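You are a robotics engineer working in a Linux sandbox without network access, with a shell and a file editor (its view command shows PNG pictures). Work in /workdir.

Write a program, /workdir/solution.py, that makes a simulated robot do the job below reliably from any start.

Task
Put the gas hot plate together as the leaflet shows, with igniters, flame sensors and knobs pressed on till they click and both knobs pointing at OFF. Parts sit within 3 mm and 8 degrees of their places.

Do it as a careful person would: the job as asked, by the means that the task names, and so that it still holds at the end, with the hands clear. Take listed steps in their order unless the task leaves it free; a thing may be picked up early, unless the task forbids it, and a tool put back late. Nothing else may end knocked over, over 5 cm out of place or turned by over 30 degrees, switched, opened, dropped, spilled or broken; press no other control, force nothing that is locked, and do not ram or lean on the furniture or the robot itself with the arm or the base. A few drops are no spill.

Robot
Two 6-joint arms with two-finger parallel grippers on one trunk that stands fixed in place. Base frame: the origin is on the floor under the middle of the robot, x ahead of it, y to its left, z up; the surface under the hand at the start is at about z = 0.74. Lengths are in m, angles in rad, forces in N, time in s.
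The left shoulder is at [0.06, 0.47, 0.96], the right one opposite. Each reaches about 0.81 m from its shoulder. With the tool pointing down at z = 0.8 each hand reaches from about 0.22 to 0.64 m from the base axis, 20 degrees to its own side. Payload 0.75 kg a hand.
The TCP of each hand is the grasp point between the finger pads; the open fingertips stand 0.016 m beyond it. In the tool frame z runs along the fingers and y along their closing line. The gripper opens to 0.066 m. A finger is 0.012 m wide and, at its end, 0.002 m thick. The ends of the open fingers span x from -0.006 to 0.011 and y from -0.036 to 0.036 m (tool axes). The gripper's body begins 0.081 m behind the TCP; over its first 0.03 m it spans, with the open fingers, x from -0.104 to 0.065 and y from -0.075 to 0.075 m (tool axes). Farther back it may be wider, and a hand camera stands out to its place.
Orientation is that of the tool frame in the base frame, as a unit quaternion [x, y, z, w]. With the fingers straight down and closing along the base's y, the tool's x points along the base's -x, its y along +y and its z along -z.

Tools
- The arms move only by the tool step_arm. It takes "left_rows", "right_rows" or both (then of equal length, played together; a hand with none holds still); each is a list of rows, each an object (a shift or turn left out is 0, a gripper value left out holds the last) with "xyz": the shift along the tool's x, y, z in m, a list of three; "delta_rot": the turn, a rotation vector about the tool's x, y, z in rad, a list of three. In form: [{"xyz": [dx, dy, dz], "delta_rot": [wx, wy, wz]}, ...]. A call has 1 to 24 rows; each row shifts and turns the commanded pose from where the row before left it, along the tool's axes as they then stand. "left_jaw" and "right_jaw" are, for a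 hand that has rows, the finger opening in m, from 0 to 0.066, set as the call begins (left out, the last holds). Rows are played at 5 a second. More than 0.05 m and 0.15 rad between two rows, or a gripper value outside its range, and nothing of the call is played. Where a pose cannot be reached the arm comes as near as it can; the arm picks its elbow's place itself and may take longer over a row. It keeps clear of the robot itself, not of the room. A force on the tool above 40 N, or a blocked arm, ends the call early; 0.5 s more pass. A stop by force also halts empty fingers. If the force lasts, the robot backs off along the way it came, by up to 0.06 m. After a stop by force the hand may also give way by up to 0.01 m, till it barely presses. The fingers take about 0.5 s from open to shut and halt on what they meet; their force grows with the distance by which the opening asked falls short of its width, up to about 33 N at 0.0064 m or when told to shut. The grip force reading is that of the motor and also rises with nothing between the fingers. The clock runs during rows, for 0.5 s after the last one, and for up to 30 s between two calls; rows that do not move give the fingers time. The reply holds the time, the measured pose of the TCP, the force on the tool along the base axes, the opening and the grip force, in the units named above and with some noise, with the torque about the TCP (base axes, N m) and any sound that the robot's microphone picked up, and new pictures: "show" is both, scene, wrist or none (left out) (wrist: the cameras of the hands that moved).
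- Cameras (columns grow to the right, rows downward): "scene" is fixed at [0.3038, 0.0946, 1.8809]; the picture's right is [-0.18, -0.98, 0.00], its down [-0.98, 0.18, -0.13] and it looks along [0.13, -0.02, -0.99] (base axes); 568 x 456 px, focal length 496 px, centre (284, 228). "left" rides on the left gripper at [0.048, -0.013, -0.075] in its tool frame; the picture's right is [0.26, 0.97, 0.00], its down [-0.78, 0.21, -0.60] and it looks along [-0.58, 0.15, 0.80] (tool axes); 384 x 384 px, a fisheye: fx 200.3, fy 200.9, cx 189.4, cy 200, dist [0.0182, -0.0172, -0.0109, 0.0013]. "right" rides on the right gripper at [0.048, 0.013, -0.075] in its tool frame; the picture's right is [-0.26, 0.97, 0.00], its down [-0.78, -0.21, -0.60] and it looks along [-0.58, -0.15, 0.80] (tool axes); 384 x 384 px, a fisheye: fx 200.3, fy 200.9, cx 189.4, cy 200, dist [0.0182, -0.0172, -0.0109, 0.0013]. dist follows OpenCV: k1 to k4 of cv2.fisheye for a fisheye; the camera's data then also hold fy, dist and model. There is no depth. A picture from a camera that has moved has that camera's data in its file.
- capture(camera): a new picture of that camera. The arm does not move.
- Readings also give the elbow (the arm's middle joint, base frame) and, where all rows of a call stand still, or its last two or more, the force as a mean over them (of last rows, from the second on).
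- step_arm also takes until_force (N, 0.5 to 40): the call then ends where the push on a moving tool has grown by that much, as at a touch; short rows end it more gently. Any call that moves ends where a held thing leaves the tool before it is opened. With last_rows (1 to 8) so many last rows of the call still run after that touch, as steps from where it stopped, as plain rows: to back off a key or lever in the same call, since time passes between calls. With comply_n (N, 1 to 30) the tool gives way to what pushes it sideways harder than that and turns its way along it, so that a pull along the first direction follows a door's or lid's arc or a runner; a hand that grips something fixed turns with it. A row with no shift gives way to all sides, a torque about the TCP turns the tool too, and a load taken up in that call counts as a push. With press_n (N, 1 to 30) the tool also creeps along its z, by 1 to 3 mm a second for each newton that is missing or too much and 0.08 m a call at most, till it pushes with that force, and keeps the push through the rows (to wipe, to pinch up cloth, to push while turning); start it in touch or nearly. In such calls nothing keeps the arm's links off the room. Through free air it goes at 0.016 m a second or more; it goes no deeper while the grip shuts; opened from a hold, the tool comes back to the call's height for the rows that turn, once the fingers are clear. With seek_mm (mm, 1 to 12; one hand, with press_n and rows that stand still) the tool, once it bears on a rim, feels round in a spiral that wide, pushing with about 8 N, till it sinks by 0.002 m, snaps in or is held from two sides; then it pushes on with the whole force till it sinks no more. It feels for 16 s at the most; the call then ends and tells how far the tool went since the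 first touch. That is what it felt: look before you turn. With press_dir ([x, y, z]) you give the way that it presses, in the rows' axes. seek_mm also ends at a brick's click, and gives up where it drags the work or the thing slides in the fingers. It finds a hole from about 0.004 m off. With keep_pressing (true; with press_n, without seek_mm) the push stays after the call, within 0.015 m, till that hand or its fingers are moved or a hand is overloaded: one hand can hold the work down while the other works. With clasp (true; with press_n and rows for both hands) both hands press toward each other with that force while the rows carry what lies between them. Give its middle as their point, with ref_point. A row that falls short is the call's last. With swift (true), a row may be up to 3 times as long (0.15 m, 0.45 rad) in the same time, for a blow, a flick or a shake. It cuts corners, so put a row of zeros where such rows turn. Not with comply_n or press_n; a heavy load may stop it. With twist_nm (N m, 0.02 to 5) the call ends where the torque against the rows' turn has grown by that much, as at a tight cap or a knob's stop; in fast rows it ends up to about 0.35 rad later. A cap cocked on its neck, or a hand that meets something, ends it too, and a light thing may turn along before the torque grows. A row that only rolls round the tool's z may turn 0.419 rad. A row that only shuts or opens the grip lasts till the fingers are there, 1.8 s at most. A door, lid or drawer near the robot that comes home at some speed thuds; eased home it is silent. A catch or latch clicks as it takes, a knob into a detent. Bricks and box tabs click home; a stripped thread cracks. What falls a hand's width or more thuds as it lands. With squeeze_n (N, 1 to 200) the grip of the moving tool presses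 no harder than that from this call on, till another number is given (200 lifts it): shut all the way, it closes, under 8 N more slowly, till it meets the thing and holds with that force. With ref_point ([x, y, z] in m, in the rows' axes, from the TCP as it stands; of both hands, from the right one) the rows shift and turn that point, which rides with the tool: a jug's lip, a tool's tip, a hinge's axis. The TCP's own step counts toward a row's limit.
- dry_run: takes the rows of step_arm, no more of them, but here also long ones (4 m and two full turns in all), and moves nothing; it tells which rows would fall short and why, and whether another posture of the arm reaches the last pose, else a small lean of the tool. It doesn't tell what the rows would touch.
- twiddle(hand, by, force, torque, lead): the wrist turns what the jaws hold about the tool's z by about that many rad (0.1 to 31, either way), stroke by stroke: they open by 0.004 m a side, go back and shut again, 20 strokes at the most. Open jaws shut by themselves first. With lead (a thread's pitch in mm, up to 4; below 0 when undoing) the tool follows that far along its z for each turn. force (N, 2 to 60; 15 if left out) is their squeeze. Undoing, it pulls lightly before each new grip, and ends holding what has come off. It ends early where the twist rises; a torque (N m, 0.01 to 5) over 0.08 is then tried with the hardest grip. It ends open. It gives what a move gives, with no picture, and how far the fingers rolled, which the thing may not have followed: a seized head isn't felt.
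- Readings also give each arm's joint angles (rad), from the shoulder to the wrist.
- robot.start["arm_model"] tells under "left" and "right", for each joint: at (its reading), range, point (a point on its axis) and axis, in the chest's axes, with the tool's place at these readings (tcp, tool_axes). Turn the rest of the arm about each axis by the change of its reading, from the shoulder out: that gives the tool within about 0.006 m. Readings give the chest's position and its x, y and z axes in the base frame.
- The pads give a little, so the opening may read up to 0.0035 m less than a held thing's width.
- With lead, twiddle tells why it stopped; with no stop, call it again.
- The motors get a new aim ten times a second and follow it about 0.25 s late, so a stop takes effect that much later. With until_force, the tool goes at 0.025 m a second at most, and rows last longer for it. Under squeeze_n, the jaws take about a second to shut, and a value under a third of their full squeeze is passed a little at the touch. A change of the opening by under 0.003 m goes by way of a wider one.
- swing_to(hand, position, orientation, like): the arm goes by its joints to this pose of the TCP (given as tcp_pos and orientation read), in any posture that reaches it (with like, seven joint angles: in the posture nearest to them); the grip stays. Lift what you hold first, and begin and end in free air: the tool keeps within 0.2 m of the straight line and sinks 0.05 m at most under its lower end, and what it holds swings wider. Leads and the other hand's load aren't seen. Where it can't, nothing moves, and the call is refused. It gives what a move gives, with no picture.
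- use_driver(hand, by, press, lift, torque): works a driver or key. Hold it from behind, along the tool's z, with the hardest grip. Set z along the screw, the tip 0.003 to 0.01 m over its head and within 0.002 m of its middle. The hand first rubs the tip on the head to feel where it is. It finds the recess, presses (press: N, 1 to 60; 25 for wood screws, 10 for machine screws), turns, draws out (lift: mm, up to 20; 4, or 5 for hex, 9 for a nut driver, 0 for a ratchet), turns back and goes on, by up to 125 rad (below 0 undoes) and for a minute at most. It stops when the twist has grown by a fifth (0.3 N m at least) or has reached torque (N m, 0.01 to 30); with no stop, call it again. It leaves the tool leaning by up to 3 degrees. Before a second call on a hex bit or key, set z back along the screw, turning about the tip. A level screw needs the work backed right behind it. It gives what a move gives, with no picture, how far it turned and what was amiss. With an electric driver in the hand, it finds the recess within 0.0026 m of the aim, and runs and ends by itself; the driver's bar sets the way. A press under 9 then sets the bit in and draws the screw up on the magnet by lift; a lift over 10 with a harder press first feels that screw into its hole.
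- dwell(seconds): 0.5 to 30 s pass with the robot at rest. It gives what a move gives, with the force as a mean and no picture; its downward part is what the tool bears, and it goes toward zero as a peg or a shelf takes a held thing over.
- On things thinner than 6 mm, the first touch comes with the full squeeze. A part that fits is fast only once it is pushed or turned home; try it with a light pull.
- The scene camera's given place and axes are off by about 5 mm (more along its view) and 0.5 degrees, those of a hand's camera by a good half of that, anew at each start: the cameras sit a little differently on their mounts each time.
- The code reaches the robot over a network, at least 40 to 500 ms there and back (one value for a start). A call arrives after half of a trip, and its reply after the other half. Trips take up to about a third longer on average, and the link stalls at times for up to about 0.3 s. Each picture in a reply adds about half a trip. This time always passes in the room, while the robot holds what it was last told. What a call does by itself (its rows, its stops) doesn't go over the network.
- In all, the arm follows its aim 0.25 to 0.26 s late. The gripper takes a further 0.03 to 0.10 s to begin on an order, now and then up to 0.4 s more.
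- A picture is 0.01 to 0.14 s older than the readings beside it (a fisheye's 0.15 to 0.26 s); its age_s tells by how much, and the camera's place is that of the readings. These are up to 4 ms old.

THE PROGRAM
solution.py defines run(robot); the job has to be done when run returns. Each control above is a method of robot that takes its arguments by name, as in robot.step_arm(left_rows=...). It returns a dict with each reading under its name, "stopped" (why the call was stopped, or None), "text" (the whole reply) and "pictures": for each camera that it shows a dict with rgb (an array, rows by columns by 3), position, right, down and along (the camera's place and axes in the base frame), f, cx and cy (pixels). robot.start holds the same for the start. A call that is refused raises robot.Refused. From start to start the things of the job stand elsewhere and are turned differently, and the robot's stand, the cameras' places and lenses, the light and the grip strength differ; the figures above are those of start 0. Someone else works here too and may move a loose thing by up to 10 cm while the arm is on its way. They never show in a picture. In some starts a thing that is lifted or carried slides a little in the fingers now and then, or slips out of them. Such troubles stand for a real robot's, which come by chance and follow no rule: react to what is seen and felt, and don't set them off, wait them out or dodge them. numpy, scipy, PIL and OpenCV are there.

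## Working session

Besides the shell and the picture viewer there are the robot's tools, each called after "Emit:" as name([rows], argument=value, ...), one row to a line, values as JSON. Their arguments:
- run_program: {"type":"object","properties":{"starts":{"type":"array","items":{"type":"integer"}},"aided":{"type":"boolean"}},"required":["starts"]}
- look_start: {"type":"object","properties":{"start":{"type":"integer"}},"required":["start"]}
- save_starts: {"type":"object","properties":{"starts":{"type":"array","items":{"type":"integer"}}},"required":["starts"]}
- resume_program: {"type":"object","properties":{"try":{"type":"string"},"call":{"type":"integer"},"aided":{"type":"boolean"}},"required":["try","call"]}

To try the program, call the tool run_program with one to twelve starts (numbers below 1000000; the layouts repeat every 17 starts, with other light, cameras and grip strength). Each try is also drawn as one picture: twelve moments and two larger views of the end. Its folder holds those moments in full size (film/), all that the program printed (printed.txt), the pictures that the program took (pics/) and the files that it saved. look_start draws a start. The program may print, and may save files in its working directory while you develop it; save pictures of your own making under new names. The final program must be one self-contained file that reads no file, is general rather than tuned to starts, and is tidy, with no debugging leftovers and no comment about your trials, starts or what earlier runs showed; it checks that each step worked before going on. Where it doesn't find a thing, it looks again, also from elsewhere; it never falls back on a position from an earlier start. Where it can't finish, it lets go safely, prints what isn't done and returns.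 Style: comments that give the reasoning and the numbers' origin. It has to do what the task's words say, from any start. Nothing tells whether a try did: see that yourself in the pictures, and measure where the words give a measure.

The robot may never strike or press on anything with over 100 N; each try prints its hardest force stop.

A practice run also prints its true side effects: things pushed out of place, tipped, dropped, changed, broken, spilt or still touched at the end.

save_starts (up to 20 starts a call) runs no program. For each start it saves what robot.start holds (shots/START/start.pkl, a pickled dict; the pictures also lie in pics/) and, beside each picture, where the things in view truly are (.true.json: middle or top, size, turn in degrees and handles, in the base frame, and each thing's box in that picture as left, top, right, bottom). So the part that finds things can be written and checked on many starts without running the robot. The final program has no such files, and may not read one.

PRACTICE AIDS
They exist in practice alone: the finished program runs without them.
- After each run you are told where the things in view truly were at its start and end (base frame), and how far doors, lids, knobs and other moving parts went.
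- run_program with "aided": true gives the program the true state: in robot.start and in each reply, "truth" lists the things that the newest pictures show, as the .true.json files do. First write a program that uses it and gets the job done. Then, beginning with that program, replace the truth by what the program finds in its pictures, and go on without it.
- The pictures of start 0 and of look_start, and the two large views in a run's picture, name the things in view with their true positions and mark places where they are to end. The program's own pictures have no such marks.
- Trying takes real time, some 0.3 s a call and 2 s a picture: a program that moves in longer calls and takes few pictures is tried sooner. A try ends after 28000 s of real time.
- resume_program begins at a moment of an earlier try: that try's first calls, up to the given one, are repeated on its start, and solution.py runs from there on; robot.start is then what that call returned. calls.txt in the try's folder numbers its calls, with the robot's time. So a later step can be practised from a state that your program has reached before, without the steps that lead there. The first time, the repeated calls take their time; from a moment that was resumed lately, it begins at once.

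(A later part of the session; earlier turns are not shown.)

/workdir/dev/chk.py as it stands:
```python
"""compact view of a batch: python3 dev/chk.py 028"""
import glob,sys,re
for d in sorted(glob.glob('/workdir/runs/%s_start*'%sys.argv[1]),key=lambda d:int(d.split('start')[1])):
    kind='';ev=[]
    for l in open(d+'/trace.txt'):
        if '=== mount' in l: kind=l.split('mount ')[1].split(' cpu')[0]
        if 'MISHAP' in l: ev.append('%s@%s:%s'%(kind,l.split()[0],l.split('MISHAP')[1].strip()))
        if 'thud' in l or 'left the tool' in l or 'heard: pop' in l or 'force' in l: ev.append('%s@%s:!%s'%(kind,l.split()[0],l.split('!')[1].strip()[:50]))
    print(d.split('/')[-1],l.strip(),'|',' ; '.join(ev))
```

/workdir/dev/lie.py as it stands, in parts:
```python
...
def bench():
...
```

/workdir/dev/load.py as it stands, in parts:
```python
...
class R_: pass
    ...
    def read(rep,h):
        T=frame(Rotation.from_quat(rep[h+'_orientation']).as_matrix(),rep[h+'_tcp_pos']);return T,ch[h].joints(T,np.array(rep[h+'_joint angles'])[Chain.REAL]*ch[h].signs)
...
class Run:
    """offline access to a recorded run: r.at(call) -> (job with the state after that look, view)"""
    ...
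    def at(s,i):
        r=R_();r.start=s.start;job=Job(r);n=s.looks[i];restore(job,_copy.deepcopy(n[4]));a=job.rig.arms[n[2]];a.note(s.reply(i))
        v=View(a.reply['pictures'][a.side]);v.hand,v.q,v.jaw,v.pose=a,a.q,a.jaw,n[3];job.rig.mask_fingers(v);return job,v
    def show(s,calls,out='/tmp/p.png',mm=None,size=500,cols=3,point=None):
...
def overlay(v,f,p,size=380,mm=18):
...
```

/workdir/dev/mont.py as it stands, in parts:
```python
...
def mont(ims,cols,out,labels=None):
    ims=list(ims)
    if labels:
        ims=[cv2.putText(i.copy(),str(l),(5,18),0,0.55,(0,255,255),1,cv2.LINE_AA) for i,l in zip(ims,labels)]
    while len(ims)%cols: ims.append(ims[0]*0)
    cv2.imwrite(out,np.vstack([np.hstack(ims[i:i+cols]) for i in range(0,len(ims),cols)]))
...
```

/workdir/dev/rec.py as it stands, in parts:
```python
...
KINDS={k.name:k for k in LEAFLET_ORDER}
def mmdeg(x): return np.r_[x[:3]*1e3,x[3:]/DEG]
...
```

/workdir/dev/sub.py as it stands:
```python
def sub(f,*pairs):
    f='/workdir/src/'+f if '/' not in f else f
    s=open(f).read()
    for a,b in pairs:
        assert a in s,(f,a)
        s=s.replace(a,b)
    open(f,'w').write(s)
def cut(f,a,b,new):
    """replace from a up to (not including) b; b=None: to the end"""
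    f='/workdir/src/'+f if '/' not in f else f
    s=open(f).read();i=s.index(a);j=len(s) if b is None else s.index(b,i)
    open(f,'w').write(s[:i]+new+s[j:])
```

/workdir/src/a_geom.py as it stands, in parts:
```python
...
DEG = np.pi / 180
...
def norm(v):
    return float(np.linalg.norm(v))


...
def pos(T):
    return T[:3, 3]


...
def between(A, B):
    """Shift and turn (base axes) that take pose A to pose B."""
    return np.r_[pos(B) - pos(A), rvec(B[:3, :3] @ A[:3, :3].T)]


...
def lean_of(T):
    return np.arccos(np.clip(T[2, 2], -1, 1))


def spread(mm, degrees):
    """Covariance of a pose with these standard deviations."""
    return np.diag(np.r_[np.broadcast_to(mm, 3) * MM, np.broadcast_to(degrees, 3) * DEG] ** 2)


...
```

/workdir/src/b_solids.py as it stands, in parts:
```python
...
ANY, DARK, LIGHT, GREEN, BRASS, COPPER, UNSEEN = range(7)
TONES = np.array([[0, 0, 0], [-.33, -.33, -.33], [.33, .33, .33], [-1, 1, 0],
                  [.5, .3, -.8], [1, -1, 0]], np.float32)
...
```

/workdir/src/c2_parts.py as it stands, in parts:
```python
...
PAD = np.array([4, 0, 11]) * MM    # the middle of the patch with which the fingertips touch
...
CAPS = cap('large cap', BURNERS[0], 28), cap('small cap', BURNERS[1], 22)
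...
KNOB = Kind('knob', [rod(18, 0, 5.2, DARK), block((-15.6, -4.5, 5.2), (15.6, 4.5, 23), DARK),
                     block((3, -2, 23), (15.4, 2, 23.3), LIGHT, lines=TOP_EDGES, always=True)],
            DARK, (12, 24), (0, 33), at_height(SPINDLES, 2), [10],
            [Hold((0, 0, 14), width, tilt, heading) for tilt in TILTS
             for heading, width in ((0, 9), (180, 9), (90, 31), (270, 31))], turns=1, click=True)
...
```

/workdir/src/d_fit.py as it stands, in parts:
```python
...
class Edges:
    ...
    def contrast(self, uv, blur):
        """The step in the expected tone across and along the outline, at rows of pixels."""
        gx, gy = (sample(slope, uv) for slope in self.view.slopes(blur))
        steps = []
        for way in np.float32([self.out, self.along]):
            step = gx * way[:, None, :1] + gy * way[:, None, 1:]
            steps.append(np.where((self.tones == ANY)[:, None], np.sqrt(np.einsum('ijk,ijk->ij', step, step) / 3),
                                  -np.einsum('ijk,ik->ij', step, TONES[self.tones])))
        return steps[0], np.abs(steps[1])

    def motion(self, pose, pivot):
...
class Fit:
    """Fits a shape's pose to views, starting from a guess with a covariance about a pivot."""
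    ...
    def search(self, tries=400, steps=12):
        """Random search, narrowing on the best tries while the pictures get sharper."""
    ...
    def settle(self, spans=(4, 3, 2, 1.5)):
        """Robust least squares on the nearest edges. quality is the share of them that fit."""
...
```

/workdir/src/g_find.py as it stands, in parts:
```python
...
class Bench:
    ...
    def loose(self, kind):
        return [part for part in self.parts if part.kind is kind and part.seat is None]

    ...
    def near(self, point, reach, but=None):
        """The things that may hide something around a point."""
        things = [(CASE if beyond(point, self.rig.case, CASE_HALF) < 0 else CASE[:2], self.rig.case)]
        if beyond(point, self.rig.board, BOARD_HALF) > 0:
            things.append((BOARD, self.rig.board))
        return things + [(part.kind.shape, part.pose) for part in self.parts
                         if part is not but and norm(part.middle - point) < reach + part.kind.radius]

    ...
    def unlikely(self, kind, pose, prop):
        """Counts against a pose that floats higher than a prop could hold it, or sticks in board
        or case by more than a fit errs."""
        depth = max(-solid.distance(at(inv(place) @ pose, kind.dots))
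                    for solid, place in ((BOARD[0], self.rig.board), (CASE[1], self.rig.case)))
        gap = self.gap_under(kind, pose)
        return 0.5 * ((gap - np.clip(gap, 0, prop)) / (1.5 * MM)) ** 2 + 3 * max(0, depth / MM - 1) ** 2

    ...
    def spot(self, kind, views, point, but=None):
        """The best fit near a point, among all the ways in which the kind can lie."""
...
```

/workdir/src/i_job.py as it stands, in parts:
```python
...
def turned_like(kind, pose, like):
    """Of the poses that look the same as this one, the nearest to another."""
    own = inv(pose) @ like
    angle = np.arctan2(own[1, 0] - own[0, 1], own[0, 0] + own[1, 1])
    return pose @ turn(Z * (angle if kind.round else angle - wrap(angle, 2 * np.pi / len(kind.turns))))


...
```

Emit:
run_program(starts=[110,115,116,117,118,119,120,121])

```text
start 110: the program ran to its end; ended at 776 s after 384 calls; force stops 0; side effects: none; picture: runs/032_start110/film.png
truly, at the start (base frame, m): chrome drip ring middle [0.36, 0.34, 0.759], turned -90.0 degrees; large burner head middle [0.308, 0.204, 0.764], turned -40.0 degrees; large burner cap middle [0.34, -0.018, 0.759], turned -90.0 degrees; iron grate middle [0.546, 0.38, 0.779], turned 93.0 degrees; chrome drip ring middle [0.36, -0.22, 0.759], turned -90.0 degrees; small burner head middle [0.34, -0.1, 0.764], turned -90.0 degrees; small burner cap middle [0.276, 0.069, 0.755], turned 151.0 degrees; iron grate middle [0.53, -0.226, 0.779], turned -90.0 degrees; white igniter middle [0.27, 0.144, 0.745], turned 86.0 degrees; copper flame sensor middle [0.434, 0.441, 0.766], turned 58.0 degrees; burner knob middle [0.312, 0.449, 0.763], turned -89.0 degrees; white igniter middle [0.272, 0.005, 0.754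], turned 111.0 degrees; copper flame sensor middle [0.5, -0.352, 0.766], turned 37.0 degrees; burner knob middle [0.405, -0.34, 0.763], turned 48.0 degrees; hot plate case middle [0.505, 0.06, 0.791], turned -90.0 degrees; hot plate job board middle [0.45, 0.06, 0.748], turned -90.0 degrees
truly, at the end (base frame, m): chrome drip ring middle [0.516, 0.155, 0.821], turned -102.0 degrees; large burner head middle [0.517, 0.155, 0.832], turned 6.0 degrees; large burner cap middle [0.517, 0.155, 0.845], turned -90.0 degrees; iron grate middle [0.518, 0.154, 0.841], turned 89.0 degrees; chrome drip ring middle [0.518, -0.035, 0.821], turned -31.0 degrees; small burner head middle [0.517, -0.035, 0.832], turned -59.0 degrees; small burner cap middle [0.517, -0.034, 0.845], turned -59.0 degrees; iron grate middle [0.518, -0.036, 0.841], turned -90.0 degrees; white igniter middle [0.483, 0.155, 0.833], turned -108.0 degrees; copper flame sensor middle [0.551, 0.155, 0.834], turned 59.0 degrees; burner knob middle [0.434, 0.09, 0.828], turned -89.0 degrees; white igniter middle [0.487, -0.035, 0.833], turned -53.0 degrees; copper flame sensor middle [0.547, -0.035, 0.834], turned -10.0 degrees; burner knob middle [0.434, 0.03, 0.828], turned -91.0 degrees
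The hot plate is put together.

start 115: the program ran to its end; ended at 1085 s after 462 calls; force stops 0; side effects: none; picture: runs/032_start115/film.png
truly, at the start (base frame, m): chrome drip ring middle [0.46, 0.29, 0.759], turned -90.0 degrees; large burner head middle [0.394, 0.16, 0.764], turned 5.0 degrees; large burner cap middle [0.44, -0.068, 0.759], turned -90.0 degrees; iron grate middle [0.651, 0.332, 0.779], turned 8.0 degrees; chrome drip ring middle [0.46, -0.27, 0.759], turned -90.0 degrees; small burner head middle [0.401, -0.133, 0.764], turned 94.0 degrees; small burner cap middle [0.44, 0.088, 0.759], turned -90.0 degrees; iron grate middle [0.68, -0.345, 0.779], turned 5.0 degrees; white igniter middle [0.397, 0.106, 0.766], turned 81.0 degrees; copper flame sensor middle [0.469, 0.406, 0.766], turned -31.0 degrees; burner knob middle [0.375, 0.396, 0.759], turned -75.0 degrees; white igniter middle [0.39, 0.0, 0.766], turned -46.0 degrees; burner knob middle [0.409, -0.386, 0.763], turned -29.0 degrees; hot plate job board middle [0.55, 0.01, 0.748], turned -90.0 degrees; hot plate case middle [0.605, 0.01, 0.791], turned -90.0 degrees
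truly, at the end (base frame, m): chrome drip ring middle [0.616, 0.106, 0.821], turned -16.0 degrees; large burner head middle [0.617, 0.105, 0.832], turned -42.0 degrees; large burner cap middle [0.616, 0.106, 0.845], turned -77.0 degrees; iron grate middle [0.617, 0.105, 0.841], turned -1.0 degrees; chrome drip ring middle [0.616, -0.086, 0.821], turned -164.0 degrees; small burner cap middle [0.616, -0.085, 0.845], turned -104.0 degrees; iron grate middle [0.617, -0.086, 0.841], turned 0.0 degrees; white igniter middle [0.583, 0.105, 0.833], turned 139.0 degrees; burner knob middle [0.534, 0.04, 0.828], turned -90.0 degrees; burner knob middle [0.534, -0.02, 0.828], turned -91.0 degrees
knob: it is not where it was
knob: no hold reaches it
The hot plate is put together.

start 116: the program ran to its end; ended at 818 s after 410 calls; force stops 0; side effects: none; picture: runs/032_start116/film.png
truly, at the start (base frame, m): chrome drip ring middle [0.36, 0.29, 0.759], turned -90.0 degrees; large burner head middle [0.358, 0.106, 0.764], turned 5.0 degrees; large burner cap middle [0.34, -0.068, 0.759], turned -90.0 degrees; iron grate middle [0.585, 0.372, 0.779], turned -80.0 degrees; chrome drip ring middle [0.36, -0.27, 0.759], turned -90.0 degrees; small burner head middle [0.321, -0.138, 0.764], turned 47.0 degrees; small burner cap middle [0.314, 0.033, 0.759], turned -162.0 degrees; iron grate middle [0.582, -0.319, 0.779], turned -163.0 degrees; white igniter middle [0.363, 0.025, 0.766], turned -48.0 degrees; copper flame sensor middle [0.449, 0.341, 0.766], turned -73.0 degrees; burner knob middle [0.276, 0.421, 0.76], turned 38.0 degrees; white igniter middle [0.275, -0.083, 0.754], turned -8.0 degrees; burner knob middle [0.282, -0.421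, 0.759], turned 106.0 degrees; hot plate case middle [0.505, 0.01, 0.791], turned -90.0 degrees; hot plate job board middle [0.45, 0.01, 0.748], turned -90.0 degrees
truly, at the end (base frame, m): chrome drip ring middle [0.515, 0.105, 0.821], turned -126.0 degrees; large burner head middle [0.518, 0.105, 0.832], turned -26.0 degrees; large burner cap middle [0.517, 0.105, 0.845], turned -91.0 degrees; iron grate middle [0.518, 0.104, 0.841], turned -91.0 degrees; chrome drip ring middle [0.516, -0.085, 0.821], turned -148.0 degrees; small burner head middle [0.518, -0.085, 0.832], turned 32.0 degrees; small burner cap middle [0.518, -0.085, 0.845], turned 167.0 degrees; iron grate middle [0.518, -0.085, 0.841], turned -90.0 degrees; white igniter middle [0.483, 0.105, 0.833], turned -64.0 degrees; burner knob middle [0.434, 0.04, 0.828], turned -90.0 degrees; white igniter middle [0.487, -0.085, 0.833], turned 4.0 degrees; burner knob middle [0.434, -0.02, 0.828], turned -91.0 degrees
drip ring: it left the fingers
drip ring: the way was cut short
The hot plate is put together.

start 117: the program ran to its end; ended at 820 s after 414 calls; force stops 0; side effects: none; picture: runs/032_start117/film.png
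truly, at the start (base frame, m): chrome drip ring middle [0.326, 0.293, 0.759], turned 175.0 degrees; large burner head middle [0.34, 0.17, 0.764], turned -90.0 degrees; large burner cap middle [0.33, -0.028, 0.759], turned -48.0 degrees; iron grate middle [0.549, 0.347, 0.779], turned -95.0 degrees; chrome drip ring middle [0.335, -0.294, 0.759], turned -34.0 degrees; small burner head middle [0.34, -0.15, 0.764], turned -90.0 degrees; small burner cap middle [0.306, 0.094, 0.759], turned -2.0 degrees; iron grate middle [0.603, -0.307, 0.779], turned -26.0 degrees; white igniter middle [0.296, 0.042, 0.766], turned 57.0 degrees; copper flame sensor middle [0.42, 0.393, 0.766], turned -7.0 degrees; burner knob middle [0.305, 0.419, 0.763], turned 89.0 degrees; white igniter middle [0.289, -0.094, 0.766], turned -172.0 degrees; copper flame sensor middle [0.361, -0.423, 0.754], turned 47.0 degrees; burner knob middle [0.276, -0.433, 0.751], turned -125.0 degrees; hot plate case middle [0.505, 0.01, 0.791], turned -90.0 degrees; hot plate job board middle [0.45, 0.01, 0.748], turned -90.0 degrees
truly, at the end (base frame, m): chrome drip ring middle [0.516, 0.106, 0.821], turned -164.0 degrees; large burner head middle [0.517, 0.105, 0.832], turned -88.0 degrees; large burner cap middle [0.517, 0.106, 0.845], turned -32.0 degrees; iron grate middle [0.517, 0.106, 0.841], turned -90.0 degrees; chrome drip ring middle [0.516, -0.087, 0.821], turned 11.0 degrees; small burner head middle [0.517, -0.085, 0.832], turned -60.0 degrees; small burner cap middle [0.516, -0.085, 0.845], turned -32.0 degrees; iron grate middle [0.516, -0.086, 0.841], turned 0.0 degrees; white igniter middle [0.483, 0.105, 0.833], turned 88.0 degrees; burner knob middle [0.434, 0.04, 0.828],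 turned -91.0 degrees; white igniter middle [0.487, -0.085, 0.833], turned 159.0 degrees; burner knob middle [0.434, -0.02, 0.828], turned -90.0 degrees
drip ring: it does not sit right
The hot plate is put together.

start 118: the program ran to its end; ended at 778 s after 389 calls; force stops 0; side effects: none; picture: runs/032_start118/film.png
truly, at the start (base frame, m): chrome drip ring middle [0.41, 0.24, 0.759], turned -90.0 degrees; large burner head middle [0.326, 0.056, 0.76], turned 156.0 degrees; large burner cap middle [0.39, -0.118, 0.759], turned -90.0 degrees; iron grate middle [0.603, 0.325, 0.779], turned -94.0 degrees; chrome drip ring middle [0.41, -0.32, 0.759], turned -90.0 degrees; small burner head middle [0.39, -0.2, 0.764], turned -90.0 degrees; small burner cap middle [0.323, -0.199, 0.753], turned -25.0 degrees; iron grate middle [0.58, -0.326, 0.779], turned -90.0 degrees; white igniter middle [0.313, -0.025, 0.754], turned -171.0 degrees; copper flame sensor middle [0.428, 0.375, 0.766], turned -84.0 degrees; burner knob middle [0.353, 0.38, 0.763], turned 139.0 degrees; white igniter middle [0.339, -0.139, 0.766], turned -115.0 degrees; copper flame sensor middle [0.467, -0.421, 0.766], turned 56.0 degrees; burner knob middle [0.343, -0.437, 0.763], turned 83.0 degrees; hot plate job board middle [0.5, -0.04, 0.748], turned -90.0 degrees; hot plate case middle [0.555, -0.04, 0.791], turned -90.0 degrees
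truly, at the end (base frame, m): chrome drip ring middle [0.567, 0.056, 0.821], turned -89.0 degrees; large burner head middle [0.567, 0.055, 0.832], turned -60.0 degrees; large burner cap middle [0.567, 0.056, 0.845], turned -87.0 degrees; iron grate middle [0.566, 0.056, 0.841], turned -90.0 degrees; chrome drip ring middle [0.567, -0.134, 0.821], turned -35.0 degrees; small burner head middle [0.566, -0.135, 0.832], turned -44.0 degrees; small burner cap middle [0.566, -0.135, 0.845], turned -148.0 degrees; iron grate middle [0.566, -0.135, 0.841], turned -89.0 degrees; white igniter middle [0.533, 0.055, 0.833], turned -127.0 degrees; burner knob middle [0.484, -0.01, 0.828], turned -88.0 degrees; white igniter middle [0.537, -0.135, 0.833], turned -159.0 degrees; copper flame sensor middle [0.597, -0.135, 0.834], turned 12.0 degrees; burner knob middle [0.484, -0.07, 0.828], turned -89.0 degrees
The hot plate is put together.

start 119: the program ran to its end; ended at 865 s after 370 calls; force stops 0; side effects: none; picture: runs/032_start119/film.png
truly, at the start (base frame, m): chrome drip ring middle [0.41, 0.29, 0.759], turned -90.0 degrees; large burner head middle [0.359, 0.16, 0.764], turned 162.0 degrees; large burner cap middle [0.367, -0.013, 0.759], turned -75.0 degrees; iron grate middle [0.654, 0.359, 0.779], turned -19.0 degrees; chrome drip ring middle [0.368, -0.272, 0.759], turned 38.0 degrees; small burner head middle [0.322, -0.146, 0.756], turned -89.0 degrees; small burner cap middle [0.378, 0.071, 0.759], turned -137.0 degrees; iron grate middle [0.633, -0.301, 0.779], turned 17.0 degrees; white igniter middle [0.311, 0.029, 0.754], turned 7.0 degrees; copper flame sensor middle [0.455, 0.412, 0.766], turned 25.0 degrees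; burner knob middle [0.325, 0.389, 0.759], turned 97.0 degrees; white igniter middle [0.307, -0.04, 0.754], turned 81.0 degrees; copper flame sensor middle [0.522, -0.351, 0.766], turned -77.0 degrees; burner knob middle [0.418, -0.428, 0.758], turned -75.0 degrees; hot plate case middle [0.555, 0.01, 0.791], turned -90.0 degrees; hot plate job board middle [0.5, 0.01, 0.748], turned -90.0 degrees
truly, at the end (base frame, m): chrome drip ring middle [0.566, 0.105, 0.821], turned -38.0 degrees; large burner head middle [0.567, 0.105, 0.832], turned -151.0 degrees; large burner cap middle [0.567, 0.106, 0.845], turned -60.0 degrees; iron grate middle [0.567, 0.105, 0.841], turned -90.0 degrees; chrome drip ring middle [0.566, -0.085, 0.821], turned 93.0 degrees; small burner head middle [0.566, -0.085, 0.832], turned 138.0 degrees; small burner cap middle [0.566, -0.085, 0.845], turned -163.0 degrees; iron grate middle [0.568, -0.085, 0.841], turned 0.0 degrees; white igniter middle [0.533, 0.105, 0.833], turned 38.0 degrees; burner knob middle [0.484, 0.04, 0.828], turned -89.0 degrees; white igniter middle [0.537, -0.085, 0.833], turned 21.0 degrees; burner knob middle [0.484, -0.02, 0.828], turned -90.0 degrees
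small cap: it is not where it was
knob: it slid off the pin
The hot plate is put together.

start 120: the program ran to its end; ended at 819 s after 397 calls; force stops 0; side effects: none; picture: runs/032_start120/film.png
truly, at the start (base frame, m): chrome drip ring middle [0.41, 0.24, 0.759], turned -90.0 degrees; large burner head middle [0.336, 0.119, 0.764], turned 18.0 degrees; large burner cap middle [0.405, -0.126, 0.759], turned -173.0 degrees; iron grate middle [0.635, 0.276, 0.779], turned -147.0 degrees; chrome drip ring middle [0.41, -0.32, 0.759], turned -90.0 degrees; small burner head middle [0.324, -0.166, 0.757], turned 81.0 degrees; small burner cap middle [0.354, 0.01, 0.759], turned 144.0 degrees; iron grate middle [0.617, -0.336, 0.779], turned -114.0 degrees; white igniter middle [0.423, -0.024, 0.766], turned 12.0 degrees; copper flame sensor middle [0.468, 0.381, 0.766], turned 26.0 degrees; burner knob middle [0.366, 0.355, 0.763], turned -139.0 degrees; white igniter middle [0.319, -0.064, 0.745], turned -93.0 degrees; copper flame sensor middle [0.465, -0.478, 0.754], turned -163.0 degrees; burner knob middle [0.351, -0.438, 0.763], turned 129.0 degrees; hot plate job board middle [0.5, -0.04, 0.748], turned -90.0 degrees; hot plate case middle [0.555, -0.04, 0.791], turned -90.0 degrees
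truly, at the end (base frame, m): chrome drip ring middle [0.567, 0.056, 0.821], turned -89.0 degrees; large burner head middle [0.567, 0.055, 0.832], turned -29.0 degrees; large burner cap middle [0.566, 0.055, 0.845], turned -158.0 degrees; iron grate middle [0.568, 0.055, 0.841], turned 180.0 degrees; chrome drip ring middle [0.566, -0.135, 0.821], turned -137.0 degrees; small burner head middle [0.567, -0.136, 0.832], turned -107.0 degrees; small burner cap middle [0.566, -0.136, 0.845], turned 113.0 degrees; iron grate middle [0.567, -0.135, 0.841], turned -90.0 degrees; white igniter middle [0.533, 0.055, 0.833], turned 0.0 degrees; burner knob middle [0.484, -0.01, 0.828], turned -89.0 degrees; white igniter middle [0.537, -0.135, 0.833], turned 118.0 degrees; copper flame sensor middle [0.597, -0.135, 0.834], turned 120.0 degrees; burner knob middle [0.484, -0.07, 0.828], turned -89.0 degrees
igniter: it slid off the pin
The hot plate is put together.

start 121: the program ran to its end; ended at 700 s after 333 calls; force stops 0; side effects: none; picture: runs/032_start121/film.png
truly, at the start (base frame, m): chrome drip ring middle [0.331, 0.245, 0.759], turned 92.0 degrees; large burner head middle [0.363, 0.135, 0.764], turned -5.0 degrees; large burner cap middle [0.357, -0.102, 0.759], turned 41.0 degrees; iron grate middle [0.53, 0.246, 0.779], turned -90.0 degrees; chrome drip ring middle [0.36, -0.32, 0.759], turned -90.0 degrees; small burner head middle [0.34, -0.2, 0.764], turned -90.0 degrees; small burner cap middle [0.311, 0.031, 0.759], turned 167.0 degrees; iron grate middle [0.612, -0.361, 0.779], turned -169.0 degrees; white igniter middle [0.384, 0.024, 0.766], turned 172.0 degrees; copper flame sensor middle [0.421, 0.302,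 0.766], turned -62.0 degrees; burner knob middle [0.321, 0.358, 0.763], turned -27.0 degrees; white igniter middle [0.293, -0.1, 0.766], turned 26.0 degrees; burner knob middle [0.319, -0.433, 0.763], turned -30.0 degrees; hot plate case middle [0.505, -0.04, 0.791], turned -90.0 degrees; hot plate job board middle [0.45, -0.04, 0.748], turned -90.0 degrees
truly, at the end (base frame, m): chrome drip ring middle [0.516, 0.056, 0.821], turned 27.0 degrees; large burner head middle [0.517, 0.055, 0.832], turned -52.0 degrees; large burner cap middle [0.516, 0.054, 0.845], turned 41.0 degrees; iron grate middle [0.518, 0.055, 0.841], turned -91.0 degrees; chrome drip ring middle [0.517, -0.135, 0.821], turned -63.0 degrees; small burner head middle [0.516, -0.135, 0.832], turned -77.0 degrees; small burner cap middle [0.516, -0.135, 0.845], turned 133.0 degrees; iron grate middle [0.517, -0.135, 0.841], turned -179.0 degrees; white igniter middle [0.483, 0.055, 0.833], turned 141.0 degrees; burner knob middle [0.434, -0.01, 0.828], turned -91.0 degrees; white igniter middle [0.487, -0.135, 0.833], turned -19.0 degrees; copper flame sensor middle [0.547, -0.135, 0.834], turned -50.0 degrees; burner knob middle [0.434, -0.07, 0.828], turned -89.0 degrees
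The hot plate is put together.
```

```bash
cd /workdir; python3 dev/chk.py 032; awk '/=== mount knob/{f=1} f' runs/032_start115/trace.txt | grep -v "travel\|look@\| ease" | cut -c1-170 | head -60
```

```text
032_start110 384 end cpu 81 | 
032_start115 462 end cpu 123 | knob -30@380:it is not where it was ; knob -30@404:no hold reaches it
032_start116 410 end cpu 84 | drip ring 95@120:it left the fingers ; drip ring 95@121:!stopped in row 1 (left hand): the held thing left  ; drip ring -95@164:!stopped in row 7 (right hand): the held thing left ; drip ring -95@164:the way was cut short
032_start117 414 end cpu 85 | drip ring 95@140:it does not sit right
032_start118 389 end cpu 76 | 
032_start119 370 end cpu 82 | small cap -95@230:it is not where it was ; knob -30@348:it slid off the pin
032_start120 397 end cpu 81 | igniter 95@38:it slid off the pin
032_start121 333 end cpu 77 | 
331 === mount knob 30 cpu 75 clock 718.6
331 route knob left tilt -20 10.6 [ 15. 345.   0.] q [-0.6  0.4  2.4  1.4  0.6 -0.7]
335   spot knob q0.55 m3 lean 37 [ 0.1  0.1  1.3 -0.3 -2.5  4.6]
352   land True [1.5 1.  3.4]
354 route knob left tilt 25 2.5  q [-0.3  0.6  1.7  0.3  0.4 -0.5]
357   spot knob q0.71 m25 lean 0 [-0.   1.3 -3.7 -0.4  0.4 -0.2]
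370   land True [1.  0.1 2.5]
371   ! the left tool went since the first touch: [-0.0004, 0.0003, -0.0008] heard: snap stopped in row 2 (left hand): it sank and bears again, or is held from two sides;
371   seek 10 [ 1.3  0.1 -0.9]
373   judge knob 1 1 0.76 0.60 [ 0.4  0.2 -0.3 -0.   0.1 -0.2]
373 === mount knob -30 cpu 79 clock 806.5
373 route knob right tilt 10 8.4 [ -35. -245.    0.] q [ 0.5  0.4  2.2 -0.7  0.6 -1.6]
380   spot knob q0.41 m-12 lean 34 [-18.9  12.5  -0.   33.4  55.8  -1.5]
380   MISHAP it is not where it was
381 CIRCLE [ 0.4 -0.4  0.8] 4
385 found 
385 SURVEY
385 OVERLOOK
387 locate True 0.73 0.93 [611.2  13.3   5.4 556.2  11.9   4. ]
404 found knob[ -3  57 132]37
404 route knob None None inf  
404   MISHAP no hold reaches it
405 CIRCLE [0.6 0.1 0.9] 4
409 found 
409 SURVEY
409 OVERLOOK
411 locate True 0.73 0.93 [611.8  13.8   5.9 556.9  12.4   4.5]
428 found knob[-143 -401   19]32
428 route knob right tilt 40 2.9  q [ 0.2  0.3  2.2  0.1  0.4 -1.1]
431   spot knob q0.69 m21 lean 0 [ 3.7 11.4 -9.6 30.8 -8.  -1. ]
431 route knob right tilt 40 3.6  q [-0.1  0.4  2.3  1.5  0.6 -2.6]
434   spot knob q0.74 m60 lean 1 [-0.1  0.   0.5 -0.6 -0.  -0.2]
447   ! heard: snap
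448   land True [ 1.9 -0.1 -0.6]
450   judge knob 1 1 0.76 0.62 [ 2.2 -0.2 -0.  -0.  -0.  -0.7]
450 INSPECT
452 CIRCLE [0.6 0.1 0.8] 2
456   judge grate 1 1 0.70 0.70 [ 0.5 -0.3  0.1  0.3 -0.3 -0.6]
456   judge knob 1 1 0.92 0.78 [ 0.  -0.5 -0.2 -0.1 -0.   0.9]
457 CIRCLE [ 0.6 -0.1  0.8] 2
461   judge grate 1 1 0.74 0.74 [ 1.2 -0.4 -0.6 -0.2 -0.1  0.3]
461   judge knob 1 1 0.84 0.67 [ 0.3  0.8 -0.1  0.2  0.  -4.6]
462 end cpu 123
```

```bash
cd /workdir && awk '/=== mount drip ring/{f=1} /=== mount large head/{f=0} f' runs/032_start116/trace.txt | cut -c1-190 | head -90
```

```text
106 === mount drip ring 95 cpu 45 clock 242.2
106 route drip ring left tilt 0 0.4  q [-0.7  0.4  2.1 -0.1  0.6  0.1]
109   travel right True [-3.   0.5 -0.4]
112   travel left True [-1.4  0.6 -0.1]
112   look@112 0.74 0.88 
112   spot drip ring q0.65 m62 lean 0 [ 0.2 -1.7 -0.5  0.2 -0.8 -0. ]
117   ease 5 True [ 2.5 -3.   1.1]
117   look@117 0.72 0.92 
118   ease 1 True [ 0.1 -0.1  0.8]
120   MISHAP it left the fingers
121   ! stopped in row 1 (left hand): the held thing left the tool; the commanded pose is now the measured one
121 CIRCLE [0.4 0.3 0.8] 4
124   travel left True [ 0.2 -0.9  0.6]
124   look@124 0.71 0.90 
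125   travel left True [-0.2  0.8  0.3]
125   look@125 0.76 0.90 
126   travel left True [ 0.4  3.6 -1.8]
126   look@126 0.89 0.89 
127   travel left True [-0.7 -1.9 -1. ]
127   look@127 - 0.89 
127 found e head[-92  96  12]1 grate[ 133 -329   29]0 grate[136 363  28]0 l head[-129 -147   12]0 p ring[ -89 -283   12]7 knob[-168 -432    7]32 ll cap[-137   23   10]12 ge cap[-110  -77   1
127 route drip ring left tilt 0 0.4  q [-0.7  0.4  2.1 -0.   0.6  0. ]
130   travel left True [ 0.2  1.3 -0.6]
130   look@130 0.74 0.92 
130   spot drip ring q0.63 m53 lean 1 [ 2.5 -1.4 -1.5  0.4  0.6  0. ]
135   ease 5 True [-0.6 -0.2 -0.5]
135   look@135 0.80 0.92 
136   ease 1 True [ 0.2  0.3 -0.2]
138   look@138 - 0.78 grip [-0.  -0.   0.1  0.1 -0.2  0.5] n1 q0.74 w1.8
139   travel left True [-1.7 -0.  -1.9]
139   look@139 0.87 0.82 grip [-0.  -0.   0.1  0.  -0.5  0.5] n2 q0.52 w1.8 miss [-1.2 -0.4 53.8  0.4 -0.1 -0. ]
142   ease 3 True [-0.1 -0.4  0.4]
142   look@142 0.78 0.84 grip [-0.  -0.  -0.   0.  -0.7  0.6] n3 q0.59 w1.8 miss [-0.2 -0.7 38.4 -0.1  0.2  0. ]
145   ease 3 True [ 0.2  0.3 -0.1]
145   look@145 0.72 0.80 grip [-0.1 -0.  -0.2 -0.3 -1.8  0.6] n4 q0.58 w1.8 miss [ 0.2 -0.3  9.4 -0.9 -0.6 -0. ]
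149   ease 4 True [-0.8  0.3  0.7]
151   look@151 0.72 0.77 
151   judge drip ring 1 1 0.65 0.62 [-0.   1.4  0.   0.2  0.5 -0. ]
151 === mount drip ring -95 cpu 53 clock 321.6
151 route drip ring right tilt 0 0.5  q [ 0.7  0.4  2.1  0.3  0.6 -0. ]
152   travel left True [-1.  -0.9 -1. ]
155   travel right True [0.6 1.1 0.6]
155   look@155 0.71 0.96 
155   spot drip ring q0.70 m82 lean 0 [-1.2  1.  -1.8 -6.8 -0.8 -0. ]
159   ease 4 True [ 0.9 -0.   0.9]
159   look@159 0.82 0.96 
161   ease 2 True [-0.5 -0.2 -0.4]
163   look@163 - 0.95 grip [ 3.1 -0.  -0.7  0.   1.6  3.5] n1 q0.59 w2.2
164   ! stopped in row 7 (right hand): the held thing left the tool; the commanded pose is now the measured one
164   travel right False [-106.8 -130.7   -7.2]
164   MISHAP the way was cut short
165 CIRCLE [ 0.4 -0.2  0.9] 4
168   travel right True [-1.4  1.4 -3.8]
168   look@168 0.75 0.89 
169   travel right True [-0.5  0.1  1.2]
169   look@169 - 0.88 
170   travel right True [ 2.1 -0.2  2.5]
170   look@170 0.88 0.91 
171   travel right True [ 0.7  0.2 -0.6]
171   look@171 0.63 0.86 
171 found e head[-92  96  12]1 grate[ 133 -329   29]0 grate[136 362  28]0 l head[-129 -148   12]0 knob[-169 -432    7]32 ll cap[-137   23   10]12 ge cap[-110  -77   10]3 knob[-174  412    8]
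171 route drip ring right tilt 0 0.5  q [ 0.4  0.4  2.1  0.3  0.5 -0.5]
174   travel right True [-1.1 -0.4 -1.2]
174   look@174 - 0.95 
174   spot drip ring q0.73 m97 lean 3 [ 0.4  0.8  0.2 -3.4 -0.7 -0.1]
179   ease 5 True [ 0.1  0.2 -0.6]
179   look@179 - 0.95 
181   ease 2 True [ 0.  -0.1 -0.1]
183   look@183 - 0.95 grip [-4.  -0.   2.5  0.2 -0.4  2.7] n1 q0.61 w2.7
184   travel right True [-0.3 -2.2 -1.7]
184   look@184 0.86 0.92 grip [-4.7  0.   2.7  0.1 -0.   2.1] n2 q0.58 w2.7 miss [ 0.2 -2.4 52.3 -0.4  0.6 -0. ]
189   ease 5 True [-0.3 -0.7 -0.8]
189   look@189 0.80 0.91 grip [-5.1  0.   3.1  0.  -0.1  1.7] n3 q0.63 w2.7 miss [-0.3 -1.  36.2 -0.5  0.5  0. ]
191   ease 2 True [-0.4  0.4  0.5]
191   look@191 0.57 - grip [-3.9 -0.   2.3 -0.1  2.1  2.5] n4 q0.70 w2.7 miss [-1.1  0.4 11.1  0.4  2.2 -0. ]
195   ease 4 True [ 0.   0.9 -0. ]
197   look@197 0.64 0.90 
197   judge drip ring 1 1 0.73 0.69 [-0.1  1.7 -0.1 -0.  -0.2  0. ]
```

```bash
cd /workdir && export OMP_NUM_THREADS=1 OPENBLAS_NUM_THREADS=1 && cat > /tmp/a.py <<'E'
exec(open('/workdir/dev/load.py').read())
r=Run('032_start115')
L=[c for c in sorted(r.looks) if 375<c<386 or 428<c<440]
print(L)
r.show(L[:8],mm=50,size=380,cols=4,point=np.array([0.413,-0.386,0.763]))
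E
python3 /tmp/a.py; awk '/=== mount knob -30/{f=1} f' runs/032_start115/trace.txt | head -22 | cut -c1-150
```

```text
[380, 382, 383, 384, 385, 431, 434, 437]
373 === mount knob -30 cpu 79 clock 806.5
373 route knob right tilt 10 8.4 [ -35. -245.    0.] q [ 0.5  0.4  2.2 -0.7  0.6 -1.6]
376   travel left True [3.1 0.3 1.6]
380   travel right True [2.8 0.6 3.4]
380   look@380 - 0.92 
380   spot knob q0.41 m-12 lean 34 [-18.9  12.5  -0.   33.4  55.8  -1.5]
380   MISHAP it is not where it was
381 CIRCLE [ 0.4 -0.4  0.8] 4
382   travel right True [-0.6  0.9  0.5]
382   look@382 - 0.87 
383   travel right True [-1.7 -1.1 -1.5]
383   look@383 - 0.89 
384   travel right True [ 1.2 -1.6  0.1]
384   look@384 - 0.88 
385   travel right True [-0.1  2.3 -0.4]
385   look@385 - 0.87 
385 found 
385 SURVEY
385 OVERLOOK
386   travel right True [-0.   2.3 -0.3]
387 locate True 0.73 0.93 [611.2  13.3   5.4 556.2  11.9   4. ]
390   travel left True [-2.   0.9 -2.4]
```

View /tmp/p.png

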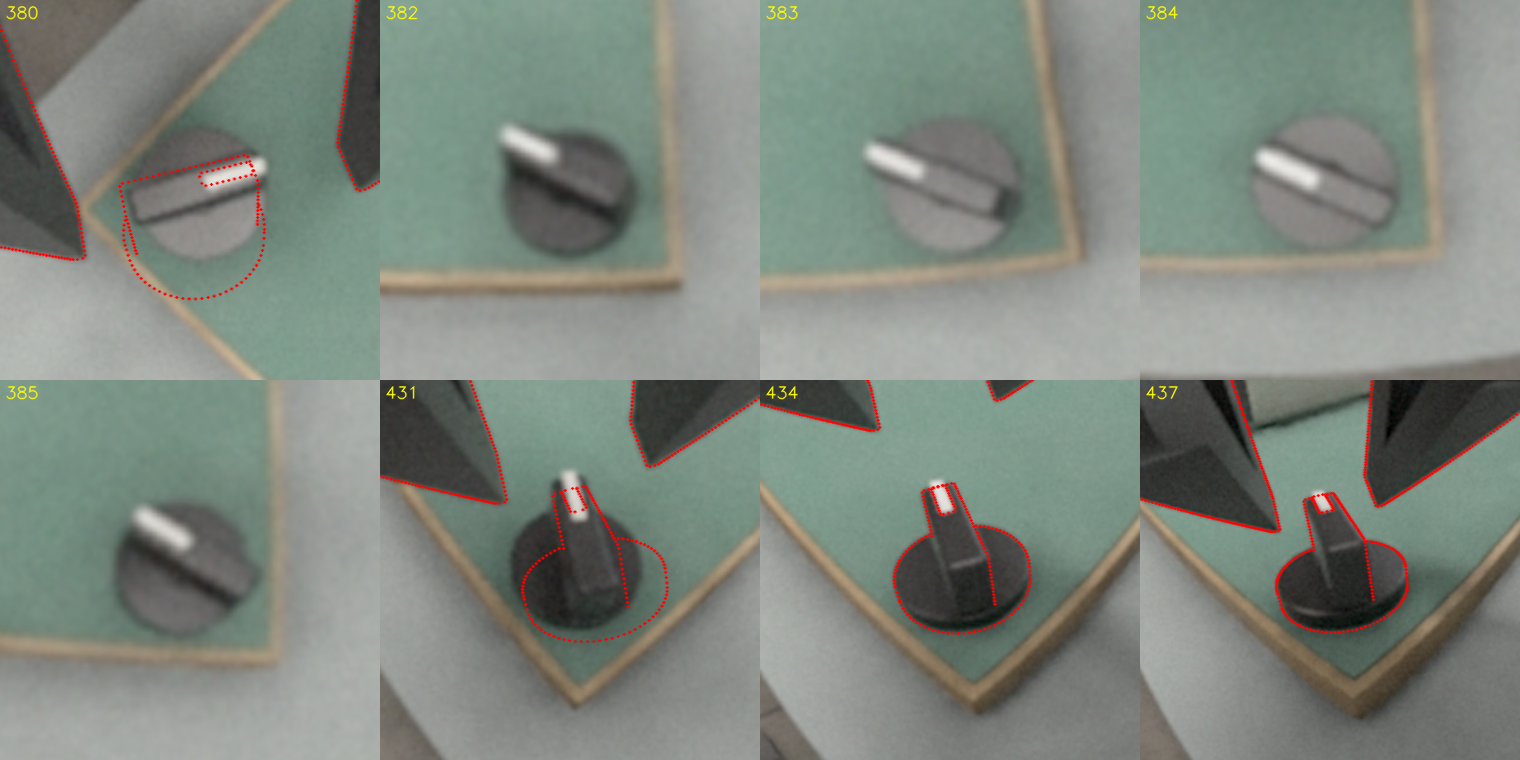

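```bash
cd /workdir && grep -n "TONES" src/*; grep -n -B3 -A6 "^TONES" src/b_solids.py; cat dev/findbench.py; cat dev/judgeb.py
```

```text
src/b_solids.py:8:TONES = np.array([[0, 0, 0], [-.33, -.33, -.33], [.33, .33, .33], [-1, 1, 0],
src/d_fit.py:90:                                  -np.einsum('ijk,ik->ij', step, TONES[self.tones])))
src/g_find.py:31:    image = image @ TONES[tone]
5-# which points it hides. Its tone says how it differs from what lies behind it.
6-
7-ANY, DARK, LIGHT, GREEN, BRASS, COPPER, UNSEEN = range(7)
8:TONES = np.array([[0, 0, 0], [-.33, -.33, -.33], [.33, .33, .33], [-1, 1, 0],
9-                  [.5, .3, -.8], [1, -1, 0]], np.float32)
10-DOT_GAP = 5 * MM    # half a fingertip's width
11-
12-
13-def evenly(count):
14-    return np.linspace(0, 2 * np.pi, count, endpoint=False)
exec(open('/workdir/dev/load.py').read())
import sys,time
def get(run):
    if run.startswith('012'):
        rig,views,_=survey_views(run);return Bench(rig),views,int(run.split('start')[1])
    job,views,n=new_survey(run);return job.bench,views,n
def truth(run):
    return layout(int(run.split('start')[1]))[0]
def check(run,verbose=()):
    bench,views,n=get(run);L=truth(run);spot=bench.spot;rows=[]
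    def spy(kind,views,point,but=None):
        f=spot(kind,views,point,but);m=at(inv(bench.rig.board),at(f.pose,kind.middle))
        d=min([norm((m-c)[:2]) for name,c,*_ in L if name==kind.name],default=9)
        if kind.name in verbose: print('   ',kind.name,np.rint(at(inv(bench.rig.board),point)*1e3),np.rint(m*1e3),'d%.0f q%.2f m%.0f s%.0f lean%.0f'%(d*1e3,f.quality,f.merit,f.support,lean_of(f.pose)/DEG),'score %.2f'%getattr(bench,'dbg',lambda p:0)(point))
        return f
    bench.spot=spy;t=time.process_time();bench.find(views);bad=[]
    for name,c,tilt,yaw in L:
        ps=[p for p in bench.parts if p.kind.name==name]
        p=min(ps,key=lambda p:norm(at(inv(bench.rig.board),p.middle)-c)) if ps else None
        d=norm((at(inv(bench.rig.board),p.middle)-c)[:2]) if p else 9
        if d>0.006 or abs(lean_of(p.pose)/DEG-tilt)>15: bad.append(f'{name}{np.rint(c*1e3)}t{tilt:.0f}:d{d*1e3:.0f}'+(f' lean{lean_of(p.pose)/DEG:.0f}' if p else ''))
    print(run,len(bench.parts),len(L),'%.0fs'%(time.process_time()-t),*bad,flush=True)
if __name__=='__main__':
    for run in sys.argv[2:]: check(run,sys.argv[1].split(','))
import resource;print("rss",resource.getrusage(0).ru_maxrss//1000)
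exec(open('/workdir/dev/load.py').read())
import sys
np.set_printoptions(precision=1, suppress=True, linewidth=200)
res=collections.defaultdict(list);F=[];st=Fit.settle
def spy(s,*a): F.append(s);return st(s,*a)
Fit.settle=spy
for run in sys.argv[1:]:
    r=Run(run);last=None
    for line in open(r.d+'/trace.txt'):
        m=re.match(r'(\d+)\s+judge (.*?) \d \d',line)
        if not m: continue
        c,kind=int(m[1]),KINDS[m[2]];job,v=r.at(c);b=job.bench
        if not b.loose(kind) or v.jaw>0.0655 and kind not in (*CAPS,*HEADS): continue
        P=min(b.loose(kind),key=lambda p:norm(p.middle-pos(v.hand.pose)));seat=min(kind.seats,key=lambda s:norm(pos(job.rig.case@s)-P.middle))
        P.clicked=kind.click;F.clear();ok=job.judge(P,seat,[v]);res[kind.name,'true'].append(F[0].quality)
        if not all(ok): print(run,c,kind.name,ok,mmdeg(between(job.rig.case@seat,turned_like(kind,P.pose,job.rig.case@seat))),[round(f.quality,2) for f in F])
        # the next kind's empty seat in the same picture
        P.seat=seat;b.follow_case()
        nxt=[(k,s) for k in LEAFLET_ORDER[LEAFLET_ORDER.index(kind)+1:] for s in k.seats if norm((pos(s)-pos(seat))[:2])<0.07]
        for k,s in nxt[:1]:
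            Q=Part(k,job.rig.case@s);F.clear();job.judge(Q,s,[v]);res[k.name,'empty'].append(F[0].quality)
for k in sorted(res): print(k,' '.join('%.2f'%x for x in sorted(res[k])))
```

```bash
cd /workdir && export OMP_NUM_THREADS=1 OPENBLAS_NUM_THREADS=1 && cat > dev/spotb.py <<'E'
"""python3 dev/spotb.py kinds runs...: spot at the first hover of each pick, against the pose that was finally gripped"""
exec(open('/workdir/dev/load.py').read())
import sys
np.set_printoptions(precision=1, suppress=True, linewidth=200)
names=sys.argv[1].split(',');Q=collections.defaultdict(list)
for run in sys.argv[2:]:
    r=Run(run);L=open(r.d+'/trace.txt').read().split('\n');hovers=[];kind=None
    for i,line in enumerate(L):
        if '=== mount' in line: hovers=[]
        m=re.match(r'(\d+)\s+spot (.*?) q',line)
        if m: hovers.append(int(m[1]));kind=KINDS[m[2]]
        if ' grip ' in line and hovers:
            c=max(k for k in r.looks if k<int(line.split()[0]));first,hovers=hovers[0],[]
            if not any(n in kind.name for n in names): continue
            job,v=r.at(c);true=min(job.bench.loose(kind),key=lambda p:norm(p.middle-at(v.hand.pose,PAD))).pose
            job,v=r.at(first);b=job.bench;P=min(b.loose(kind),key=lambda p:norm(p.middle-pos(true)))
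            f=b.spot(kind,[v],P.middle,P);d=mmdeg(between(true,turned_like(kind,f.pose,true)))
            bad=norm(d[:3])>5 or norm(d[3:])>8
            Q[kind.name].append(-1 if bad else f.quality)
            if bad or f.quality<0.5: print(run,first,kind.name,'q%.2f'%f.quality,d,flush=True)
for k in Q: print(k,len(Q[k]),'bad',sum(q<0 for q in Q[k]),'pct',np.percentile([q for q in Q[k] if q>0],[0,10,50,90]).round(2)*100)
E
R=$(cd runs; ls -d 028* 029* 031* 032*); time python3 dev/spotb.py knob,cap $R
```

```text
028_start89 300 knob q0.53 [  1.7   2.8   5.1  12.1 -11.    3.2]
029_start92 356 knob q0.60 [  0.3   0.2  -0.9   1.3  -0.6 -79.1]
031_start112 240 large cap q0.40 [-5.9  2.1  6.   1.3  0.6 -0. ]
031_start112 362 knob q0.65 [ -1.8   1.    0.9 -14.6  -6.3 -13.2]
032_start115 258 small cap q0.65 [-2.9 -3.4  3.1  7.7 -6.1 -0. ]
032_start115 380 knob q0.41 [-14.3   2.    9.2  10.5  33.2   2.7]
032_start119 230 small cap q0.08 [  0.9 -69.7   4.7 -23.9  12.9  -0.3]
large cap 34 bad 1 pct [56. 66. 78. 84.]
small cap 32 bad 2 pct [50. 57. 71. 78.]
knob 71 bad 4 pct [52. 62. 73. 82.]
real	1m20.170s
user	1m19.439s
sys	0m0.376s
```

```bash
cd /workdir && export OMP_NUM_THREADS=1 OPENBLAS_NUM_THREADS=1 && cp -r src /tmp/src_032 && cat > /tmp/e.py <<'E'
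exec(open('/workdir/dev/sub.py').read())
sub('d_fit.py',("""            steps.append(np.where((self.tones == ANY)[:, None], np.sqrt(np.einsum('ijk,ijk->ij', step, step) / 3),
                                  -np.einsum('ijk,ik->ij', step, TONES[self.tones])))
        return steps[0], np.abs(steps[1])
""","""            size = np.sqrt(np.einsum('ijk,ijk->ij', step, step) / 3)
            toned = np.where((self.tones == ANY)[:, None], size, -np.einsum('ijk,ik->ij', step, TONES[self.tones]))
            # A black part that mirrors a lamp may be as bright as the mat; it is still less green.
            steps.append([toned, np.where((self.tones == DARK)[:, None], step @ TONES[GREEN] / 2, toned)])
        return np.max(steps[0], 0), np.abs(steps[1]).max(0)
"""))
E
python3 /tmp/e.py; R=$(cd runs; ls -d 028* 029* 031* 032*); time python3 dev/spotb.py knob,cap $R
```

```text
029_start92 356 knob q0.60 [-4.1 -0.2  6.1 15.8 14.6 15.5]
031_start112 362 knob q0.65 [ -1.8   1.    1.  -14.5  -6.3 -13.2]
031_start115 238 small cap q0.58 [-1.8 -1.1  1.7  5.3 -6.3  0. ]
032_start115 258 small cap q0.65 [-3.  -3.4  3.2  7.6 -6.  -0. ]
032_start115 380 knob q0.46 [-14.7   1.3  11.6  59.9  -5.  164.6]
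032_start119 230 small cap q0.08 [  1.  -69.6   4.7 -23.9  12.8  -0.3]
large cap 34 bad 0 pct [56. 65. 78. 84.]
small cap 32 bad 3 pct [51. 57. 71. 78.]
knob 71 bad 3 pct [51. 64. 73. 83.]
real	1m11.189s
user	1m10.924s
sys	0m0.236s
```

```bash
cd /workdir && export OMP_NUM_THREADS=1 OPENBLAS_NUM_THREADS=1 && cat > /tmp/a.py <<'E'
exec(open('/workdir/dev/load.py').read())
np.set_printoptions(precision=1, suppress=True, linewidth=200)
ims=[]
for run,first,last,kind in (('032_start115',380,437,KNOB),('029_start92',356,None,KNOB),('031_start112',362,None,KNOB),('032_start115',258,None,CAPS[1])):
    r=Run(run)
    if last is None: last=[c for c in sorted(r.looks) if c>first and r.looks[c][4]['arms'][r.looks[c][2]]['grip']][0];last=max(c for c in r.looks if c<last)
    job,v=r.at(last);true=min(job.bench.loose(kind),key=lambda p:norm(p.middle-at(v.hand.pose,PAD))).pose
    job,v=r.at(first);b=job.bench;P=min(b.loose(kind),key=lambda p:norm(p.middle-pos(true)))
    others=b.near(P.middle,0.05,P)
    g=Fit([v],kind.shape,true,spread(1.5,1.5),others).search().settle()
    f=b.spot(kind,[v],P.middle,P)
    print(run,'start off',(P.middle-at(true,kind.middle))*1e3,'true q%.2f m%.1f'%(g.quality,g.merit),'lean %.0f'%(lean_of(true)/DEG),'unl',b.unlikely(kind,g.pose,0),'spot q%.2f m%.1f'%(f.quality,f.merit))
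    ims+=[overlay(v,g,pos(true),mm=35),overlay(v,f,pos(true),mm=35)]
mont(ims,4,'/tmp/p.png',list(range(8)))
E
python3 /tmp/a.py
```

```text
032_start115 start off [ 0.3 -6.   7.3] true q0.44 m-6.5 lean 1 unl 0.2218642601351963 spot q0.46 m-7.1
029_start92 start off [-3.5 -1.1 -3.5] true q0.84 m27.4 lean 1 unl 0.3716357496544335 spot q0.60 m4.0
031_start112 start off [-4.6  4.9 -0.2] true q0.30 m-20.4 lean 35 unl 0.041446590146988385 spot q0.65 m12.1
032_start115 start off [-0.5  0.3  0.6] true q0.71 m32.1 lean 0 unl 0.28010788222749516 spot q0.65 m22.2
```

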